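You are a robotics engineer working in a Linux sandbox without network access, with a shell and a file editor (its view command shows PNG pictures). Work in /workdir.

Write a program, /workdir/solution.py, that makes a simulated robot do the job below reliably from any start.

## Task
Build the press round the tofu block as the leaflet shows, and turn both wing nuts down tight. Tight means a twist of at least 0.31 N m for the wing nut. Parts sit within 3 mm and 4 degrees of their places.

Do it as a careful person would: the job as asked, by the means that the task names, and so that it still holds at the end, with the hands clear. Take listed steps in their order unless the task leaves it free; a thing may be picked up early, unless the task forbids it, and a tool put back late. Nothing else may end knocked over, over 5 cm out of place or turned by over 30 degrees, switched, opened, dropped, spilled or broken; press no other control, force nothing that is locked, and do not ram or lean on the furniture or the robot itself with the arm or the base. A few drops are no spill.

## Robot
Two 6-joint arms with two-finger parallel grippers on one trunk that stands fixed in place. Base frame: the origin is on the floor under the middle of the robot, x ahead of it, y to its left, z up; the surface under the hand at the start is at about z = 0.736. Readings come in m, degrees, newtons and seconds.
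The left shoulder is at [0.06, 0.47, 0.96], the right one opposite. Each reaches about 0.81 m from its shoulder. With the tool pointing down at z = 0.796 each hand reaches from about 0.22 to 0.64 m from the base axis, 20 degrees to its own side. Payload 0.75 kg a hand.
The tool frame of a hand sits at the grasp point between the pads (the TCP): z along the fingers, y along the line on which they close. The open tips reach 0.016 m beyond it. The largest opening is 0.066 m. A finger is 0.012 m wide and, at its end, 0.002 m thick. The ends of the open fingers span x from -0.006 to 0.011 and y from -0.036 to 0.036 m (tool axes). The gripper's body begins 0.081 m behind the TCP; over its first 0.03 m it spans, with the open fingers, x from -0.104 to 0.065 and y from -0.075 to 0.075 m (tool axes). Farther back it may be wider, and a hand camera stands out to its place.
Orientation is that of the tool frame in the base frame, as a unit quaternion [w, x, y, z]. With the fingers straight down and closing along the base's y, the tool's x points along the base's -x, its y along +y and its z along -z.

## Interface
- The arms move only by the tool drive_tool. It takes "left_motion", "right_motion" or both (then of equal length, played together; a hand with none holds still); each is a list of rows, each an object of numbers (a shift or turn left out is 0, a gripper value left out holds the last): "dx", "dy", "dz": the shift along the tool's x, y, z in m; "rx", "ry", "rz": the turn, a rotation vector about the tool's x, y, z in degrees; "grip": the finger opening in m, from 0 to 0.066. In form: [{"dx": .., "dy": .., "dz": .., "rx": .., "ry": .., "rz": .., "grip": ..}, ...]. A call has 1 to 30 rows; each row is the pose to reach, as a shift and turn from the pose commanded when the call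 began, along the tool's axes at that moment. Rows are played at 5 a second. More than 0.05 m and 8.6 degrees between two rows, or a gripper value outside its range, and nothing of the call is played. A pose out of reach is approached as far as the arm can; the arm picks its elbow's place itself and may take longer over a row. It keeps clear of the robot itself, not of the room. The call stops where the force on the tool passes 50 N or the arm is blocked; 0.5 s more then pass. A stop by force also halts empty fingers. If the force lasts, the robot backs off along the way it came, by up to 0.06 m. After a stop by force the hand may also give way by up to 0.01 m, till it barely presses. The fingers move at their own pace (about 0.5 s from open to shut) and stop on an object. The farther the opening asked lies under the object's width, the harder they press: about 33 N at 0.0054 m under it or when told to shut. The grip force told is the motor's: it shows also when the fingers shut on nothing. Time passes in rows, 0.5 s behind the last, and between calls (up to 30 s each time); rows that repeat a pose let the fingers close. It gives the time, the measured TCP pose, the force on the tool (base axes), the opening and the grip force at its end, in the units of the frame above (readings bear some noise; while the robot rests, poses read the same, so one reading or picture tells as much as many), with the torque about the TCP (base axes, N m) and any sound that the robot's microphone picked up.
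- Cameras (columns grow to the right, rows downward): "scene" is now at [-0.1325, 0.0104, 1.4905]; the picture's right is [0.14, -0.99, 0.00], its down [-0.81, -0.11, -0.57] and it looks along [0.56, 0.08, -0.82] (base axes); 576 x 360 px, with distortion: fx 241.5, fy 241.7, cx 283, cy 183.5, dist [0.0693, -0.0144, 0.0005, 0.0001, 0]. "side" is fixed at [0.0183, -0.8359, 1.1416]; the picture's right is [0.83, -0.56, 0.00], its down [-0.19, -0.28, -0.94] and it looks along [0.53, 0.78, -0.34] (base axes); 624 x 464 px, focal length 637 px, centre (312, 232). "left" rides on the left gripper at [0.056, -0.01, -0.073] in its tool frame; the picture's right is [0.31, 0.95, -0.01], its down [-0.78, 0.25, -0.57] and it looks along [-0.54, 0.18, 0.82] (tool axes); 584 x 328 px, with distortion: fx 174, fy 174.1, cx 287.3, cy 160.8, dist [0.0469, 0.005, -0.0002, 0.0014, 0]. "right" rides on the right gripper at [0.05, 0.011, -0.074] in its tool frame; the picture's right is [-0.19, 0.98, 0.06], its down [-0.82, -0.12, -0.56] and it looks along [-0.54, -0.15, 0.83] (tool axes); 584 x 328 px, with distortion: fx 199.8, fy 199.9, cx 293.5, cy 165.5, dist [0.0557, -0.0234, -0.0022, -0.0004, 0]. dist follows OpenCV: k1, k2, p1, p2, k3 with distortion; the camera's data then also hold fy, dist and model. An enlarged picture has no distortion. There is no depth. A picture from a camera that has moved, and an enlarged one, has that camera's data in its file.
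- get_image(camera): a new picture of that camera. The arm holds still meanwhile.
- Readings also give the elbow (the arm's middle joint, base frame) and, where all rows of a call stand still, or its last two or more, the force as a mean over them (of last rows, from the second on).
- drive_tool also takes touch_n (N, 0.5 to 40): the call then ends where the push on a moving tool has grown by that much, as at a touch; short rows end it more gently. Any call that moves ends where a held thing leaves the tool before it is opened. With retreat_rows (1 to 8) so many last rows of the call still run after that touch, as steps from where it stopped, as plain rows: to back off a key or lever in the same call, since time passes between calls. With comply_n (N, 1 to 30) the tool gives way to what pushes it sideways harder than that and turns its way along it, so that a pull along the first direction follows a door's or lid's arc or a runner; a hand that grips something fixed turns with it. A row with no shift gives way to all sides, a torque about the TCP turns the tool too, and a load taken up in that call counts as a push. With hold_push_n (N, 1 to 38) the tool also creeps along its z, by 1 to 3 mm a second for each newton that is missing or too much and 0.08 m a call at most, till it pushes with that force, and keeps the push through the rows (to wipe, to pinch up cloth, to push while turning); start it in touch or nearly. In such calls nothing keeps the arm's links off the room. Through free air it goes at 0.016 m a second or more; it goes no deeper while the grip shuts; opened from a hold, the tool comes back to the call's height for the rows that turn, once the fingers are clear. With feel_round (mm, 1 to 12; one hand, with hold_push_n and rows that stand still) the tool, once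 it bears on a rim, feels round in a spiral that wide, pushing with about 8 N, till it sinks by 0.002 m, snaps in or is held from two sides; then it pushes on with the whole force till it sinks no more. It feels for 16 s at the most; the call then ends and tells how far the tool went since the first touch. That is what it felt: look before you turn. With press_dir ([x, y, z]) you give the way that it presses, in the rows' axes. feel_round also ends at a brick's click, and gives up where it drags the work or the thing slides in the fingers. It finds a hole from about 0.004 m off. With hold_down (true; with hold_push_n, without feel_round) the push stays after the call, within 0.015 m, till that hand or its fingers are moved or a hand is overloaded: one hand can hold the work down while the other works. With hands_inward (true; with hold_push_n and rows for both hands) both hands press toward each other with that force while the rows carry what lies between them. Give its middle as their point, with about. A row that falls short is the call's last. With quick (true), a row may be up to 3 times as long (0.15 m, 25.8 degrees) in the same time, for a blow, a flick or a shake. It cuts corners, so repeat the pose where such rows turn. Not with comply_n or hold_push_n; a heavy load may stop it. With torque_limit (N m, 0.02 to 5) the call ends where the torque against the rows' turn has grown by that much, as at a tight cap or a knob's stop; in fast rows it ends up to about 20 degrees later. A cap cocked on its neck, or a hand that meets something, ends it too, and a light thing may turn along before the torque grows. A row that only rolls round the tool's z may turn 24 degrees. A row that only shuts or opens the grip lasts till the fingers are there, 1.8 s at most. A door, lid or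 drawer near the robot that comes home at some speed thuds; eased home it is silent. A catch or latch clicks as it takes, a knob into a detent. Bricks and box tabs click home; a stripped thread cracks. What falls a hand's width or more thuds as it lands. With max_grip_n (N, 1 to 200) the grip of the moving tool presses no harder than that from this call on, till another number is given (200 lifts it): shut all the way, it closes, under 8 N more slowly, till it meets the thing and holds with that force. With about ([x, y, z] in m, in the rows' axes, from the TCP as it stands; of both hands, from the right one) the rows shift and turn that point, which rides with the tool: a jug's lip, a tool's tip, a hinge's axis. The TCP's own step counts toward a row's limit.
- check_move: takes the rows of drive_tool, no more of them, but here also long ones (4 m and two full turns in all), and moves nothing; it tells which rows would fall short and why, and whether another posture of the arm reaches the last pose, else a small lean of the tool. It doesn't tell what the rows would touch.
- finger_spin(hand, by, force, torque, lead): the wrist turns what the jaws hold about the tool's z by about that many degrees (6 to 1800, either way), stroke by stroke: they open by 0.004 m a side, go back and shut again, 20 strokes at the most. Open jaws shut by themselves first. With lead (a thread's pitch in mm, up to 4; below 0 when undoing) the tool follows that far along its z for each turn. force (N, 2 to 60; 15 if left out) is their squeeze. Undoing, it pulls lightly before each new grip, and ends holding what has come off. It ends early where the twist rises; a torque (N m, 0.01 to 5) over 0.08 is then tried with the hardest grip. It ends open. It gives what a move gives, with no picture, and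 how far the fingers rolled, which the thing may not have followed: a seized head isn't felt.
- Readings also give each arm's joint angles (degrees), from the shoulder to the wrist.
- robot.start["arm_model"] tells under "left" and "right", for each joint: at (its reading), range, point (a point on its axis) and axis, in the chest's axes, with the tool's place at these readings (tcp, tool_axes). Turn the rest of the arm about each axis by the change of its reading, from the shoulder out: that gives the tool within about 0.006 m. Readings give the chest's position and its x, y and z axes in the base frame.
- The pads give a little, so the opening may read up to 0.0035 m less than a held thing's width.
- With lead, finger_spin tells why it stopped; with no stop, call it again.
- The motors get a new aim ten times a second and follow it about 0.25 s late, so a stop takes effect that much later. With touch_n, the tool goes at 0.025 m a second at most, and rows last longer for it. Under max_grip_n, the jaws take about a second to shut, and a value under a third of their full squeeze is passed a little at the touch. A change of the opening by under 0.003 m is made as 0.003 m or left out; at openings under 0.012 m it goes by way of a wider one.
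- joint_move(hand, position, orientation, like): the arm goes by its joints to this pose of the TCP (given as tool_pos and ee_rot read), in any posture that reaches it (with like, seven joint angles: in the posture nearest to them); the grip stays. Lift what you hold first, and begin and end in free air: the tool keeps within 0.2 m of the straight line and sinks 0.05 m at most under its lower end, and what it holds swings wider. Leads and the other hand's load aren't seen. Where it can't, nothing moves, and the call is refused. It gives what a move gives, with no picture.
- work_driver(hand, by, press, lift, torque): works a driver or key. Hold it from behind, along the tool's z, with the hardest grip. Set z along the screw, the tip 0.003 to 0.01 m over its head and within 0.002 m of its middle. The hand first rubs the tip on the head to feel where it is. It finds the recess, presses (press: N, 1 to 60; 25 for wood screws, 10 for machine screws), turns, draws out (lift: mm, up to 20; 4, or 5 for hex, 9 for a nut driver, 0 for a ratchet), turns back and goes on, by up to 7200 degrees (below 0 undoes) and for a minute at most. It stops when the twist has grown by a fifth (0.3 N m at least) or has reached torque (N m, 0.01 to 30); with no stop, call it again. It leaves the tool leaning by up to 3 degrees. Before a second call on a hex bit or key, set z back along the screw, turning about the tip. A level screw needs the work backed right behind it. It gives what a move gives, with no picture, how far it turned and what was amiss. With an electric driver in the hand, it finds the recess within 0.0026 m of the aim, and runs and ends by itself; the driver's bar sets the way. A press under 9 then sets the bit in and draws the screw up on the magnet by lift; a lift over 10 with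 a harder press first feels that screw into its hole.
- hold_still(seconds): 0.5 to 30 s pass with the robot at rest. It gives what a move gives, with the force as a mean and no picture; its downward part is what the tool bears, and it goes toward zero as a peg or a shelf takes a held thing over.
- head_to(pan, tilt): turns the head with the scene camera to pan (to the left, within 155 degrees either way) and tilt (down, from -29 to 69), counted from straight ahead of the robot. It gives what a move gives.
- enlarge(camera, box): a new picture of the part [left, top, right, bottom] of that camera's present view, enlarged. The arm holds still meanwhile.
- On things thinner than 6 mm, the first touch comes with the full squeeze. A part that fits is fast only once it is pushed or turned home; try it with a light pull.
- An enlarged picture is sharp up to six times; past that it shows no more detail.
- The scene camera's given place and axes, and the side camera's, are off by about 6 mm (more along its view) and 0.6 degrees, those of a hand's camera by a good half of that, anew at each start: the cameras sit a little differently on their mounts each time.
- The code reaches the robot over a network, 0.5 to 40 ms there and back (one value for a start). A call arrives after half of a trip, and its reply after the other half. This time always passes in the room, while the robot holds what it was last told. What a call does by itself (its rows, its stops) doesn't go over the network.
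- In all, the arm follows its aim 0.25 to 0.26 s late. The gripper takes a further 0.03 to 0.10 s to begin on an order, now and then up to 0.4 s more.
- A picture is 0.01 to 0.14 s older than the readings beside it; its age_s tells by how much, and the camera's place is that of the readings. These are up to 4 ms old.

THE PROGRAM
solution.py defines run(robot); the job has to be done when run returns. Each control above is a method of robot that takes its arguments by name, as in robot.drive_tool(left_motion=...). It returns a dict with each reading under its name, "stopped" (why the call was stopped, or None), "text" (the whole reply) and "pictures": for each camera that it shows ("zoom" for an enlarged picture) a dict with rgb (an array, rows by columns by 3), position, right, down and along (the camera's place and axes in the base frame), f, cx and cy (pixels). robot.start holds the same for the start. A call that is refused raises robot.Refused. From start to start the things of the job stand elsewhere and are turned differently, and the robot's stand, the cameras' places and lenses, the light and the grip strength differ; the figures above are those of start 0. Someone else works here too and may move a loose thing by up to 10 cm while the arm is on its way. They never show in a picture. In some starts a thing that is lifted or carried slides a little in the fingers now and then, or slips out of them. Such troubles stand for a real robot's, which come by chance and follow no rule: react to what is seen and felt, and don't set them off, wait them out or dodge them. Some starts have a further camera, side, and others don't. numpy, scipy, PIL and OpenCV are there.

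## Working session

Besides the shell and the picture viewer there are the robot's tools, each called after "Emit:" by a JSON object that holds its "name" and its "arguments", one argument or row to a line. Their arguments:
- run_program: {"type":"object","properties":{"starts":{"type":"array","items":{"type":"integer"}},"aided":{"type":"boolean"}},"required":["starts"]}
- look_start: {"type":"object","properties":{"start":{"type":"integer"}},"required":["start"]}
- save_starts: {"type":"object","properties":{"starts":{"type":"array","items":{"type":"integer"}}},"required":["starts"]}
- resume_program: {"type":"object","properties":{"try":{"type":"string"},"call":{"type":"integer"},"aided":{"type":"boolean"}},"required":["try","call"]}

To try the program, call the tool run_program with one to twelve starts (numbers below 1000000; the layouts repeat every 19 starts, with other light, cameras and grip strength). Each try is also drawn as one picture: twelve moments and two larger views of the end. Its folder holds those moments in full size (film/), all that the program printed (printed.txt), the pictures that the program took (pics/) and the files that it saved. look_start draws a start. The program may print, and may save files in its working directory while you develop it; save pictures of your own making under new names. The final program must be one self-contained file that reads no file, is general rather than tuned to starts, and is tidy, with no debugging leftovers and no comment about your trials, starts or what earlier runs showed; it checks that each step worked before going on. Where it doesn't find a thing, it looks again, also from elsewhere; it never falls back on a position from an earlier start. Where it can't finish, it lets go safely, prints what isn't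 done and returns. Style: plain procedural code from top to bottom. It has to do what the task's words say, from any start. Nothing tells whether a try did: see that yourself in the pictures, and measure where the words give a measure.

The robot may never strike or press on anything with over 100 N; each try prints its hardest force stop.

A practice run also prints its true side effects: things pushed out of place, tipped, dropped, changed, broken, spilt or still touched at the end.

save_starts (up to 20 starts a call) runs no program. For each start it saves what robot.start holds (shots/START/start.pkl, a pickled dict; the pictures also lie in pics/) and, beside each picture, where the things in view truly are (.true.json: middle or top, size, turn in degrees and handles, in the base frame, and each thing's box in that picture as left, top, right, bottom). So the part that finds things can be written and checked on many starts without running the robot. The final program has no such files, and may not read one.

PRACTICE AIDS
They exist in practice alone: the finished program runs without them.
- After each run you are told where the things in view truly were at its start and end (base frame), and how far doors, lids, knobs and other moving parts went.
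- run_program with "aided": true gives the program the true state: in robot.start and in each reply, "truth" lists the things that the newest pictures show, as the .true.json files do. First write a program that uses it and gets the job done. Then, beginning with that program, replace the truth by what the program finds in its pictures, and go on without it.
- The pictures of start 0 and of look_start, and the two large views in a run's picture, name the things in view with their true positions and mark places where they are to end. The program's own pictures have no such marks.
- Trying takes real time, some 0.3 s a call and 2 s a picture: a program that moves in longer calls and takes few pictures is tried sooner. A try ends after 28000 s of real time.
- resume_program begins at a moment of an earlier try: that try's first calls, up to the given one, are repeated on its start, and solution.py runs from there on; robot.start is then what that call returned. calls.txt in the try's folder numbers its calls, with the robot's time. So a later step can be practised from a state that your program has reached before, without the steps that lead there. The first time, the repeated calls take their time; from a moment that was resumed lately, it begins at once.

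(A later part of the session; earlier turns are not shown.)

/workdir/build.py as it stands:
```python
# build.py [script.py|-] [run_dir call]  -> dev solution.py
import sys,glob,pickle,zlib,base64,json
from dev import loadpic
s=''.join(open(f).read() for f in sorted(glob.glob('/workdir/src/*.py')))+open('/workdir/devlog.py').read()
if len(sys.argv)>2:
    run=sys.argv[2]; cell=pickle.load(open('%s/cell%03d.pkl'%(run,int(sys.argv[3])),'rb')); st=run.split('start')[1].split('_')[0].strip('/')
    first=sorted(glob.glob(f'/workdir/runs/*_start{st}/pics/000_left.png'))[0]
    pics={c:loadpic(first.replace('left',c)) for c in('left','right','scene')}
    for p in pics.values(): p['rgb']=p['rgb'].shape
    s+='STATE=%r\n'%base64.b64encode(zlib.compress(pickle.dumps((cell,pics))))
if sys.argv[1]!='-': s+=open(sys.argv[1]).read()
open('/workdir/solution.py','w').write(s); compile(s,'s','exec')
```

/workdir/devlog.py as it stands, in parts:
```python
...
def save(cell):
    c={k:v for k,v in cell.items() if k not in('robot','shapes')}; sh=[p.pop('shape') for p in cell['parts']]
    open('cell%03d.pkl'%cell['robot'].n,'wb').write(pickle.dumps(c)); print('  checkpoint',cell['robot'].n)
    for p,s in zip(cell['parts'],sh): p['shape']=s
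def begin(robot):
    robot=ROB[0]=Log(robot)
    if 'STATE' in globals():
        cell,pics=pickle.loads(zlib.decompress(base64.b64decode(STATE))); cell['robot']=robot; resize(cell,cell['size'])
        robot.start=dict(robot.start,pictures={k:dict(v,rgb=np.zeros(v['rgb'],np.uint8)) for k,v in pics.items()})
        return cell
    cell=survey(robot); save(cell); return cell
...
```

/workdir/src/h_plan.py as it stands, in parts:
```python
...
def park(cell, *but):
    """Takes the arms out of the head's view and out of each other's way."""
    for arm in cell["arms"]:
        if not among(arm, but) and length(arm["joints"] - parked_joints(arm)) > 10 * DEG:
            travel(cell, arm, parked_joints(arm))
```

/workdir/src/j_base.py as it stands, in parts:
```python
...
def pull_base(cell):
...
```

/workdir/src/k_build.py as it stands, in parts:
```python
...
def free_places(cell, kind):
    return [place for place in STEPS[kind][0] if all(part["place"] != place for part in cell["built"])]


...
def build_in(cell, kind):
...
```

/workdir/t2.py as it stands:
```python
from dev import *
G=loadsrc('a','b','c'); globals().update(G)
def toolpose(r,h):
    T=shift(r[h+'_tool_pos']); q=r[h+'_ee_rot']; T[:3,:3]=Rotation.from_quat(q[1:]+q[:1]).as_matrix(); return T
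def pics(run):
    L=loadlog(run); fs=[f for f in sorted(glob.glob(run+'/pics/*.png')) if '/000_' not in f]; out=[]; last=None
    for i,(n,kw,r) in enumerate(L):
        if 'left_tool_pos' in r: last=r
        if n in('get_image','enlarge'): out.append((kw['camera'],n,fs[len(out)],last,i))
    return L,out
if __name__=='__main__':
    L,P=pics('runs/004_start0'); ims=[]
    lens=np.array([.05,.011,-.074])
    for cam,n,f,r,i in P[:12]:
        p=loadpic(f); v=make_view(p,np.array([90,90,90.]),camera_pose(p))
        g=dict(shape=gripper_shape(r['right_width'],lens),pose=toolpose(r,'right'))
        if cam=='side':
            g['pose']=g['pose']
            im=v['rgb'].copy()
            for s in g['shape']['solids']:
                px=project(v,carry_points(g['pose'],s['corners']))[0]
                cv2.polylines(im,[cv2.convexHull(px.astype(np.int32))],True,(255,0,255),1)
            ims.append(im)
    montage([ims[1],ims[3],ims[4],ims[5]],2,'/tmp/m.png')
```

View /workdir/start0/pics/000_scene.png

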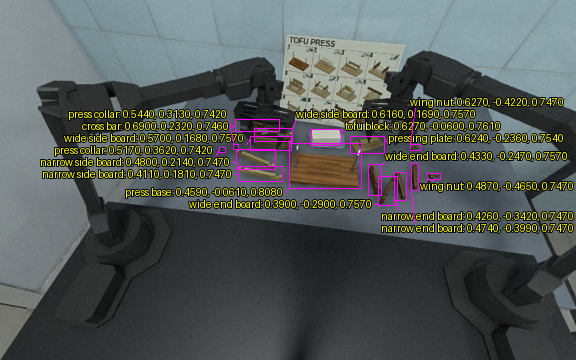

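```bash
cd /workdir && cat t12.py sim.py m.py; cat /tmp/s.py; ls runs; cat shots/0/pics/000_scene.true.json | head -c 2500
```

```text
from sim import *
U6=np.r_[[MM]*3,[DEG]*3]
for s in map(int,sys.argv[1:]):
    cell=fake(s); track,bl=best_stand(cell); print('layout',s,round(cell['size']/MM,3),'blockers',[b['kind'] for b in bl],track[-1][:2,3],[round(rod_grip(cell,a,track[::2])[1],1) for a in cell['arms']])
    for b in bl:
        m=free_motions(cell,[b],[dict(cell['base'],pose=p) for p in track]); plan=staging_plan(cell,[b],m,0); print('  aside',plan['cost'],plan['track'][-1][:2,3]); b['pose']=plan['track'][-1]
    cell['base']['pose']=track[-1]
    for kind in STEPS:
        while free_places(cell,kind):
            t0=time.time(); aims=aims_for(cell,kind)
            plan=min((plan_transfer(cell,p,aims) for p in parts_of(cell,kind) if not among(p,cell['built'])),key=lambda p:p['cost'])
            if not np.isfinite(plan['cost']): print('  NO PLAN',kind); break
            p=plan['part']; print('  ',p['kind'],'%.1f'%plan['cost'],plan['arm']['side'][0],gd(plan['grip']),'%.0fs'%(time.time()-t0),end=' ')
            if 'track' in plan:
                M=plan['track'][-1]@inverse(p['pose']); print('slide' if plan['slide'] else 'carry',(difference(p['pose'],plan['track'][-1])/U6)[[0,1,5]].round())
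                for q in plan['group']: q['pose']=M@q['pose']
            else:
                g=plan['grip']; c=place_costs(cell,plan['arm'],p,aims,dict(pose=g['pose'][None],width=g['width']))[:,0]; a=aims[c.argmin()]
                print('place %.1f'%c.min(),round(np.arccos(a['release'][2,2])/DEG),round(a['release'][2,3]/MM)); p.update(place=a['place'],pose=place_pose(cell,a['place'])); cell['built'].append(p)
from t2 import *
import time,sys
globals().update(loadsrc())
np.set_printoptions(suppress=True, linewidth=200, precision=2)
def fake(s):
    st=pickle.load(open(f'shots/{s}/start.pkl','rb')); T=json.load(open(f'shots/{s}/pics/000_scene.true.json'))['things']
    for c in('left','right','side'):
        f=f'shots/{s}/pics/000_{c}.true.json'
        if os.path.exists(f): T+=[t for t in json.load(open(f))['things'] if t['centre'] not in [u['centre'] for u in T]]
    SC=np.mean([t['size'][0]/n for t in T for k,n in(('press base',.244),('wide side board',.170),('wide end board',.106),('pressing plate',.119)) if t['name']==k]); z=T[0]['foot_top_z'][0]
    cell=dict(arms=[new_arm(st,h) for h in SIDES],built=[],parts=[dict(kind=NAME[t['name']],pose=level_pose([t['centre'][0],t['centre'][1],TABLE+(0.004 if 'tofu' in t['name'] else 0)],t['yaw']*DEG)) for t in T])
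    for a in cell['arms']: a['error'][2]=TABLE-z
    resize(cell,SC*MM); cell['base']=cell['parts'][0]
    cell['front']=np.array([.225,0,TABLE]); cell['fixtures']=[dict(shape=box_shape((-200,-700,0),(230,700,15)),pose=shift(Z*TABLE))]
    t=cell['parts'][1]['pose']; t=t@turn(Z*np.pi*(t[1,0]<0))
    cell['parts'].append(dict(kind='dish',shape=cell['shapes']['dish'],pose=t@shift(np.r_[{2:(-6,-2),4:(0,12),5:(3,12),8:(-10,0),1:(4,4),3:(1,1),0:(-10,-3)}.get(s,(8,-8)),-4]*MM)))
    return cell
def gd(g):
    P=g['pose']; z=P[:3,2]; return 'at %s tilt %.0f lean %.0f w%.0f o%.0f'%((carry_points(P,[.0027,0,.016])/MM).round(),np.arctan2(z[0],-z[2])/DEG,np.arcsin(z[1])/DEG,g['width']/MM,g['opening']/MM)
# m.py run cols scale names...
import sys,glob,cv2,numpy as np
run=glob.glob('/workdir/runs/%03d_*'%int(sys.argv[1]) if sys.argv[1].isdigit() else '/workdir/runs/'+sys.argv[1])[0]; cols=int(sys.argv[2]); W=int(sys.argv[3])
fs=[f for n in sys.argv[4:] for f in sorted(glob.glob(run+'/'+n))]; ims=[cv2.imread(f) for f in fs]
ims=[cv2.resize(i,(W,W*i.shape[0]//i.shape[1]),interpolation=cv2.INTER_AREA if i.shape[1]>W else cv2.INTER_CUBIC) for i in ims]; h=max(i.shape[0] for i in ims)
M=np.zeros((h*((len(ims)+cols-1)//cols),W*cols,3),np.uint8)
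for k,i in enumerate(ims):
    cv2.putText(i,fs[k].split('/')[-1][:-4],(3,12),0,.4,(0,255,255)); M[(k//cols)*h:(k//cols)*h+i.shape[0],(k%cols)*W:(k%cols+1)*W]=i
cv2.imwrite('/tmp/m.png',M)
def run(robot):
    cell=begin(robot)
    pull_base(cell); park(cell); save(cell)
    tofu=cell['parts'][1]; t0=time.time()
    seat=cell['base']['pose']@shift(Z*BED*cell['size'])
    plan=plan_transfer(cell,tofu,[(seat,HOVER,0),(seat@turn(Z*np.pi),HOVER,0)])
    print(time.time()-t0,plan['cost'],plan['arm']['side'],gd(plan['grip']),plan['spot'])
    pick(cell,plan['arm'],tofu,plan['grip']); save(cell)
002_start0
003_start0
004_start0
005_start0
006_start0
007_start1
007_start3
008_start3
009_start21
009_start24
009_start4
009_start8
010_start4
011_start4
012_start4
{"time_s": 0.0, "things": [{"name": "press base", "centre": [0.459, -0.061, 0.808], "size": [0.252, 0.14, 0.142], "yaw": -88.0, "tilt": 0, "foot_top_z": [0.736, 0.879], "box": [289, 143, 361, 188]}, {"name": "tofu block", "centre": [0.627, -0.06, 0.761], "size": [0.118, 0.052, 0.041], "yaw": 99.0, "tilt": 0, "foot_top_z": [0.74, 0.782], "box": [311, 129, 341, 145]}, {"name": "narrow side board", "centre": [0.411, 0.181, 0.747], "size": [0.175, 0.012, 0.021], "yaw": -97.0, "tilt": 0, "foot_top_z": [0.736, 0.757], "box": [238, 166, 282, 181]}, {"name": "narrow side board", "centre": [0.48, 0.214, 0.747], "size": [0.175, 0.012, 0.021], "yaw": -110.0, "tilt": 0, "foot_top_z": [0.736, 0.757], "box": [236, 149, 275, 169]}, {"name": "wide end board", "centre": [0.433, -0.247, 0.757], "size": [0.109, 0.012, 0.041], "yaw": 7.0, "tilt": 0, "foot_top_z": [0.736, 0.778], "box": [368, 164, 381, 195]}, {"name": "wide end board", "centre": [0.39, -0.29, 0.757], "size": [0.109, 0.012, 0.041], "yaw": -25.0, "tilt": 0, "foot_top_z": [0.736,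 0.778], "box": [378, 176, 397, 205]}, {"name": "wide side board", "centre": [0.57, 0.168, 0.757], "size": [0.175, 0.012, 0.041], "yaw": -94.0, "tilt": 0, "foot_top_z": [0.736, 0.778], "box": [250, 136, 291, 150]}, {"name": "wide side board", "centre": [0.616, 0.169, 0.757], "size": [0.175, 0.012, 0.041], "yaw": -90.0, "tilt": 0, "foot_top_z": [0.736, 0.778], "box": [254, 128, 292, 141]}, {"name": "narrow end board", "centre": [0.426, -0.342, 0.747], "size": [0.109, 0.012, 0.021], "yaw": 5.0, "tilt": 0, "foot_top_z": [0.736, 0.757], "box": [394, 172, 406, 200]}, {"name": "narrow end board", "centre": [0.474, -0.399, 0.747], "size": [0.109, 0.012, 0.021], "yaw": -6.0, "tilt": 0, "foot_top_z": [0.736, 0.757], "box": [411, 163, 418, 190]}, {"name": "pressing plate", "centre": [0.624, -0.236, 0.754], "size": [0.123, 0.057, 0.035], "yaw": -63.0, "tilt": 0, "foot_top_z": [0.736, 0.771], "box": [350, 136, 384, 153]}, {"name": "cross bar", "centre": [0.69, 0.232, 0.746], "size": [0.252, 0.029, 0.019], "yaw": -107.0, "tilt": 0, "foot_top_z": [0.736, 0.755], "box": [235, 119, 279, 131]}, {"name": "press collar", "centre": [0.517, 0.362, 0.742], "size": [0.021, 0.021, 0.01], "yaw": -59.0, "tilt": 0, "foot_top_z": [0.736, 0.747], "box": [219, 147, 225, 152]}, {"name": "press collar", "centre": [0.544, 0.313, 0.742], "size": [0.021, 0.021, 0.01], "yaw": -84.0, "tilt": 0, "foot_top_z": [0.736, 0.747], "box": [233, 144, 238, 149]}, {"name": "wing nut", 
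```

```bash
cd /workdir && cat > /tmp/s.py <<'EOF'
def run(robot):
    cell=begin(robot)
    pull_base(cell); park(cell); save(cell)
    for kind in list(STEPS)[:3]:
        while free_places(cell,kind):
            t0=time.time(); build_in(cell,kind); print('   took %.0f'%(time.time()-t0)); save(cell)
    park(cell)
EOF
python build.py /tmp/s.py
```

```text
(no output)
```

Emit:
{"name": "run_program", "arguments": {
  "starts": [4]
}}

```text
start 4: the program crashed; ended at 467 s after 212 calls; force stops 0; side effects: none; picture: runs/013_start4/film.png
truly, at the start (base frame, m): press base middle [0.491, -0.061, 0.813], turned -93.0 degrees; tofu block middle [0.642, -0.031, 0.765], turned 88.0 degrees; narrow side board middle [0.466, 0.24, 0.751], turned -112.0 degrees; narrow side board middle [0.513, 0.21, 0.751], turned -95.0 degrees; wide end board middle [0.564, -0.236, 0.761], turned 4.0 degrees; wide end board middle [0.568, -0.28, 0.761], turned 6.0 degrees; wide side board middle [0.568, 0.262, 0.761], turned -84.0 degrees; wide side board middle [0.631, 0.193, 0.761], turned -78.0 degrees; narrow end board middle [0.552, -0.323, 0.751], turned -2.0 degrees; narrow end board middle [0.489, -0.383, 0.751], turned -48.0 degrees; pressing plate middle [0.737, -0.262, 0.758], turned -89.0 degrees; cross bar middle [0.687, 0.246, 0.75], turned -89.0 degrees; press collar middle [0.643, 0.395, 0.745], turned -65.0 degrees; press collar middle [0.485, 0.42, 0.745], turned -80.0 degrees; wing nut middle [0.57, -0.411, 0.751], turned -38.0 degrees; wing nut middle [0.671, -0.285, 0.751], turned -39.0 degrees
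truly, at the end (base frame, m): press base middle [0.319, -0.031, 0.813], turned -89.0 degrees; tofu block middle [0.32, -0.03, 0.789], turned 92.0 degrees; narrow side board middle [0.355, -0.029, 0.774], turned -89.0 degrees; narrow side board middle [0.281, -0.037, 0.774], turned -88.0 degrees; wide end board middle [0.56, -0.238, 0.761], turned 5.0 degrees; wide end board middle [0.568, -0.28, 0.761], turned 6.0 degrees; wide side board middle [0.568, 0.262, 0.761], turned -84.0 degrees; wide side board middle [0.631, 0.193, 0.761], turned -78.0 degrees; narrow end board middle [0.552, -0.323, 0.751], turned -2.0 degrees; narrow end board middle [0.489, -0.383, 0.751], turned -48.0 degrees; pressing plate middle [0.737, -0.262, 0.758], turned -89.0 degrees; cross bar middle [0.687, 0.246, 0.75], turned -89.0 degrees; press collar middle [0.643, 0.395, 0.745], turned -65.0 degrees; press collar middle [0.485, 0.42, 0.745], turned -80.0 degrees; wing nut middle [0.57, -0.411, 0.751], turned -38.0 degrees; wing nut middle [0.671, -0.285, 0.751], turned -39.0 degrees
 13.4 [ 0.59 -0.02 15.03  0.09  0.01  0.09]
      lower 10.0 [ 0.62 -1.22 12.57 -0.33  0.05  0.24]
      lower 7.6 [ 0.74 -1.91 11.48 -0.46 -0.01  0.08]
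  [180] look narrow side m 0.78/70 views [0.66 0.99] hand [-0. -0.  0.  0.  0. -0.] moved [ 0.2  0.6 -1.2  0.7 -0.5  0.5]
  [184] look narrow side m 0.76/66 views [0.77 0.98] hand [-0.  0. -0. -0.  0. -0.] moved [ 0.3  0.6 -0.4 -1.1  0.2 -0.6]
      lower 0.0 [-0.24 -2.02  3.52 -0.24  0.23 -0.09]
      wiggle [-0.08 -2.16  7.38 -0.84 -0.15  0.15]
      lower 2.4 [ 0.3  -0.35  4.46 -0.11 -0.15 -0.24]
      lower -0.5 [-0.07 -0.93  3.58 -0.44 -0.19 -0.23]
      wiggle [ 0.9  -2.29 11.35 -0.7  -0.19  0.15]
      lower 6.3 [-1.29  3.71  7.18  0.67  0.3  -0.11]
      lower 2.2 [-0.26 -0.95  7.09 -0.71 -0.09 -0.21]
  [197] look narrow side m 0.84/118 views [0.77 0.98] hand [ 0.3 -0.3 -1.1 -0.2 -0.1  0.1] moved [-2.5 -3.8 -5.2 -0.2 -1.8  0.5]
   PLACED narrow side [-2.39 -5.1   1.86 -0.89 -1.86  0.25]
   took 98
  checkpoint 197
PLAN wide end 1.1 right at [-50.   0.  27.] tilt 0 lean 0 w13 o39 
  [202] look wide end m 0.95/139 views [0.94 0.97] hand [-0.4 -0.5 -0.3  0.   0.1 -0. ] moved [-0.  -0.   0.   0.   0.  -0.2]
   pick miss [ 0.61  1.07 -0.2   0.38 -0.08  0.  ] opening 11.6 of 12.656692612425083
  [207] STOP drive_tool stopped in row 8 (right hand): the held thing left the tool; the commanded pose is now the measured one
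  [210] look wide end m 0.38/53 views [0.93 0.86] hand [ 0.4  0.  -0.4  0.   0.1  0. ] moved [ 1.5  0.8 -0.1 -3.9  5.3 -1.4]
  [212] look wide end m 0.37/56 views [0.93 0.86] hand [ 0.3 -0.1 -0.4  0.   0.1  0. ] moved [4.5 0.5 1.6 0.3 9.8 6.4]
Traceback (most recent call last):
  File "solution.py", line 1693, in run
    t0=time.time(); build_in(cell,kind); print('   took %.0f'%(time.time()-t0)); save(cell)
                    ~~~~~~~~^^^^^^^^^^^
  File "solution.py", line 1633, in build_in
    pick_up(cell, plan["arm"], plan["part"], plan["grip"])
    ~~~~~~~^^^^^^^^^^^^^^^^^^^^^^^^^^^^^^^^^^^^^^^^^^^^^^^
  File "solution.py", line 1401, in pick_up
    look_at_load(cell, arm)
    ~~~~~~~~~~~~^^^^^^^^^^^
  File "solution.py", line 1367, in look_at_load
    raise Failed(f"the {part['kind']} is not seen in the fingers")
<run_path>.Failed: the wide end is not seen in the fingers
```

```bash
cd /workdir && head -90 runs/013_start4/printed.txt | cut -c1-200
```

```text
  checkpoint 30
blockers [] [ 0.31 -0.03  0.74]
  [34] look base m 0.91/395 views [0.8  0.97] hand [ 0.1  0.4 -0.4  0.1  0.2  0.1] moved [-0.1  0.1  0.   0.   0.   0. ]
  [39] look base m 0.99/274 views [0.99 0.98] hand [ 0.2  0.1  0.1  0.1 -0.1  0. ] moved [ 0.3 -1.2  0.   0.   0.  -0.2]
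[-1.85  0.62  0.18  0.33 -0.18  0.28]
[-2.07  0.67  1.83 -0.21  0.08  0.29]
  [49] look base m 1.00/248 views [0.99 1.  ] hand [-0.1 -0.6 -0.4 -0.1 -0.1  0. ] moved [-1.2  0.4  0.   0.   0.   0.4]
  checkpoint 51
PLAN dish 3.1 right at [-75.  25.   6.] tilt -0 lean -24 w3 o29 (np.True_, array([-130.68,  -38.97,    0.  ,    0.  ,    0.  ,  -15.  ]))
  [55] look dish m 0.92/148 views [0.87 0.86] hand [-0.2 -0.2  0.1  0.  -0.  -0. ] moved [ 3.  -3.   0.   0.   0.   0.4]
   pick miss [-0.9   1.03 -0.53  0.03 -0.03  0.13] opening 2.0 of 3.1641731531062707
  [64] look tofu m 0.89/143 views [0.94 0.92] hand [-0.4  0.2  0.1 -0.1 -0.  -0. ] moved [-0.6 -1.6  0.   0.   0.  -0.7]
  [66] look dish m 0.90/122 views [0.93 0.9 ] hand [-0.1  0.   0.  -0.  -0.  -0. ] moved [ 0.  -0.2  0.   0.   0.  -0.2]
PLAN tofu 0.1 right at [ 0.  0. 13.] tilt 12 lean 0 w53 o66 
  [69] look tofu m 0.95/172 views [0.99 0.95] hand [-0.   0.   0.1 -0.  -0.  -0. ] moved [0.1 0.  0.  0.  0.  0.1]
   pick miss [-1.45 -0.01 -2.13 -0.23  0.29  0.13] opening 50.3 of 52.73621921843785
  [76] look tofu m 0.69/176 views [0.63 0.93] hand [ 0.4 -0.3  0.   0.1  0.   0.1] moved [ 1.7 -0.1 -6.3  0.9  0.3  0.3]
   aim (0, 0, 24, 0) [0. 0. 0. 0. 0. 0.] 0.0
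  [79] look tofu m 0.65/160 views [0.74 0.92] hand [ 0.   0.1 -0.1  0.  -0.   0. ] moved [ 0.3  0.1  0.1 -0.2 -0.7 -0.2]
  [83] look tofu m 0.66/157 views [0.78 0.93] hand [ 0.1 -0.2 -0.1 -0.   0.  -0. ] moved [ 0.1 -0.1  0.   0.1 -0.2  0. ]
      lower -0.7 [ 0.65  1.4   1.76  0.25 -0.36  0.1 ]
  [88] look tofu m 0.64/160 views [0.76 0.93] hand [-0.  -0.1  0.1  0.   0.  -0. ] moved [ 0.  -0.   0.  -0.2 -0.1 -0. ]
  [90] look tofu m 0.65/160 views [0.78 0.93] hand [-0.  -0.1  0.1 -0.   0.  -0. ] moved [-0.  -0.   0.  -0.2 -0.1 -0. ]
   down [ 0.83  1.35  1.9   0.   -0.44  0.06]
  [94] look tofu m 1.00/144 views [0.98 0.97] hand [-0.3 -0.7  0.  -0.1 -0.2 -0.1] moved [-2.6 -0.2 -0.2 -0.1 -1.6 -0. ]
   PLACED tofu [-1.23  1.08  1.69 -0.14 -2.01  0.02]
   took 54
  checkpoint 94
PLAN narrow side 1.3 left at [21.  0. 12.] tilt -12 lean 7 w13 o29 
  [98] look narrow side m 0.99/229 views [1.   0.96] hand [ 0.1 -0.1 -0.7 -0.1 -0.1  0. ] moved [-0.  0.  0.  0.  0.  0.]
   pick miss [ 0.53 -0.45  0.95 -0.38 -0.5   0.18] opening 11.6 of 12.751742164830691
  [105] look narrow side m 0.98/174 views [0.99 0.96] hand [ 0.  -0.7 -0.1  0.  -0.   0. ] moved [ 0.3  0.3  0.8  3.1  7.3 -1.7]
   aim (0, -35, 22, 0) [ 0.   -0.5   2.47 23.    0.    0.  ] 1.2761407857839904
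  [108] look narrow side m 0.91/196 views [0.87 0.97] hand [ 0.   0.  -1.7  0.1 -0.3  0. ] moved [ 0.6 -0.7  1.  -0.2  0.1  0. ]
  [112] look narrow side m 0.84/166 views [0.88 0.97] hand [-0.1  0.2 -0.3 -0.  -0.1 -0. ] moved [ 0.1 -0.3  0.2 -0.1 -0.1 -0. ]
      lower -0.7 [-0.28  0.89  0.02  0.01  0.42  0.  ]
  [117] look narrow side m 0.96/166 views [0.81 0.97] hand [-0.   0.1 -0.1  0.  -0.   0. ] moved [ 0.  -0.2  0.1 -0.   0.1  0. ]
   down [-0.45  0.83  0.03  0.    0.49  0.01]
  [121] look narrow side m 0.90/128 views [0.92 0.98] hand [-0.2 -0.2 -0.1  0.  -0.1  0. ] moved [-0.3  0.1  0.1  0.2 -0.6 -0. ]
   PLACED narrow side [-0.61  0.99  0.11  0.21 -0.15  0.03]
   took 69
  checkpoint 121
PLAN narrow side 1.5 left at [ 0.  0. 12.] tilt 0 lean -7 w13 o39 
  [124] look narrow side m 0.99/215 views [0.97 0.95] hand [ 0.8 -0.1  0.1  0.  -0.  -0. ] moved [-0.2  0.2  0.   0.   0.   0.1]
   pick miss [ 0.08 -0.24 -0.25  0.07 -0.28 -0.48] opening 11.6 of 12.751742164830691
  [131] look narrow side m 0.96/154 views [0.95 0.94] hand [ 0.9  0.1 -0.2  0.1  0.   0. ] moved [-0.2  0.   0.1 -0.6 -7.9  0.7]
   aim (0, 35, 22, 0) [  0.     0.5    2.47 -23.     0.     0.  ] 2.271085810369332
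  [135] look narrow side m 0.81/76 views [0.86 0.97] hand [ 0.9  0.4  0.2  0.1  0.  -0. ] moved [-0.1 -0.2  0.1  0.4  0.6  0.3]
  [139] look narrow side m 0.79/69 views [0.82 0.99] hand [ 0.1 -0.1  0.2  0.   0.1 -0. ] moved [ 0.2  0.5 -0.2 -0.7  0.2 -0.5]
      lower -0.7 [-0.91 -0.32  2.14 -0.04  0.32  0.2 ]
      wiggle [-2.1  -2.29  4.63 -0.3   0.16  0.22]
      lower -0.4 [-2.33 -0.91  3.35  0.01  0.38  0.12]
      wiggle [-2.57 -5.79 10.42 -1.27 -0.02  0.65]
      lower 5.4 [-3.   -3.58  9.51 -0.62  0.04  0.28]
  [148] look narrow side m 0.80/67 views [0.82 0.97] hand [ 0. -0.  0.  0.  0. -0.] moved [-0.   0.3  0.  -0.3  0.3 -0.2]
  [152] look narrow side m 0.80/68 views [0.81 0.98] hand [ 0.  -0.   0.1  0.   0.  -0. ] moved [-0.1  0.2  0.1  0.1  0.1  0. ]
      lower 2.7 [ 0.07 -1.07  7.74 -0.52 -0.32  0.41]
      wiggle [-0.92 -4.81 15.45 -1.11 -0.31  0.12]
      lower 10.4 [-0.84  0.71 13.37  0.15  0.28  0.33]
      lower 8.4 [ 0.29 -0.08 11.98 -0.39  0.23  0.85]
      wiggle [-0.42 -4.35 21.43 -1.46 -0.26  0.64]
      lower 16.4 [ 0.29 -0.51 20.33 -0.45  0.11  0.69]
  [162] look narrow side m 0.81/68 views [0.81 0.98] hand [-0. -0. -0.  0.  0. -0.] moved [-0.1  0.2  0.1 -0.   0.2 -0. ]
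  [166] look narrow side m 0.77/68 views [0.8  0.98] hand [ 0. -0.  0.  0.  0. -0.] moved [ 0.1  0.6 -0.1 -0.5  0.1 -0.3]
      lower 0.6 [ 1.34 -1.17  3.18 -0.24 -0.05  0.22]
      lower -0.7 [ 1.65 -1.98  3.88 -0.4  -0.09  0.22]
      wiggle [ 3.35 -7.48 14.52 -1.82 -0.68  0.4 ]
      lower 9.5 [ 2.93 -5.79 24.26 -1.65 -0.77  0.32]
      wiggle [ 4.25 -5.52 24.59 -2.02 -0.67  0.6 ]
      lower 19.6 [ 1.81  0.08 21.66 -0.12 -0.31  0.31]
      lower 16.7 [ 0.69  0.37 18.41  0.09 -0.06  0.22]
      lower 13.4 [ 0.59 -0.02 15.03  0.09  0.01  0.09]
      lower 10.0 [ 0.62 -1.22 12.57 -0.33  0.05  0.24]
      lower 7.6 [ 0.74 -1.91 11.48 -0.46 -0.01  0.08]
  [180] look narrow side m 0.78/70 views [0.66 0.99] hand [-0. -0.  0.  0.  0. -0.] moved [ 0.2  0.6 -1.2  0.7 -0.5  0.5]
  [184] look narrow side m 0.76/66 views [0.77 0.98] hand [-0.  0. -0. -0.  0. -0.] moved [ 0.3  0.6 -0.4 -1.1  0.2 -0.6]
      lower 0.0 [-0.24 -2.02  3.52 -0.24  0.23 -0.09]
      wiggle [-0.08 -2.16  7.38 -0.84 -0.15  0.15]
      lower 2.4 [ 0.3  -0.35  4.46 -0.11 -0.15 -0.24]
      lower -0.5 [-0.07 -0.93  3.58 -0.44 -0.19 -0.23]
      wiggle [ 0.9  -2.29 11.35 -0.7  -0.19  0.15]
      lower 6.3 [-1.29  3.71  7.18  0.67  0.3  -0.11]
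      lower 2.2 [-0.26 -0.95  7.09 -0.71 -0.09 -0.21]
  [197] look narrow side m 0.84/118 views [0.77 0.98] hand [ 0.3 -0.3 -1.1 -0.2 -0.1  0.1] moved [-2.5 -3.8 -5.2 -0.2 -1.8  0.5]
   PLACED narrow side [-2.39 -5.1   1.86 -0.89 -1.86  0.25]
   took 98
  checkpoint 197
PLAN wide end 1.1 right at [-50.   0.  27.] tilt 0 lean 0 w13 o39 
  [202] look wide end m 0.95/139 views [0.94 0.97] hand [-0.4 -0.5 -0.3  0.   0.1 -0. ] moved [-0.  -0.   0.   0.   0.  -0.2]
   pick miss [ 0.61  1.07 -0.2   0.38 -0.08  0.  ] opening 11.6 of 12.656692612425083
```

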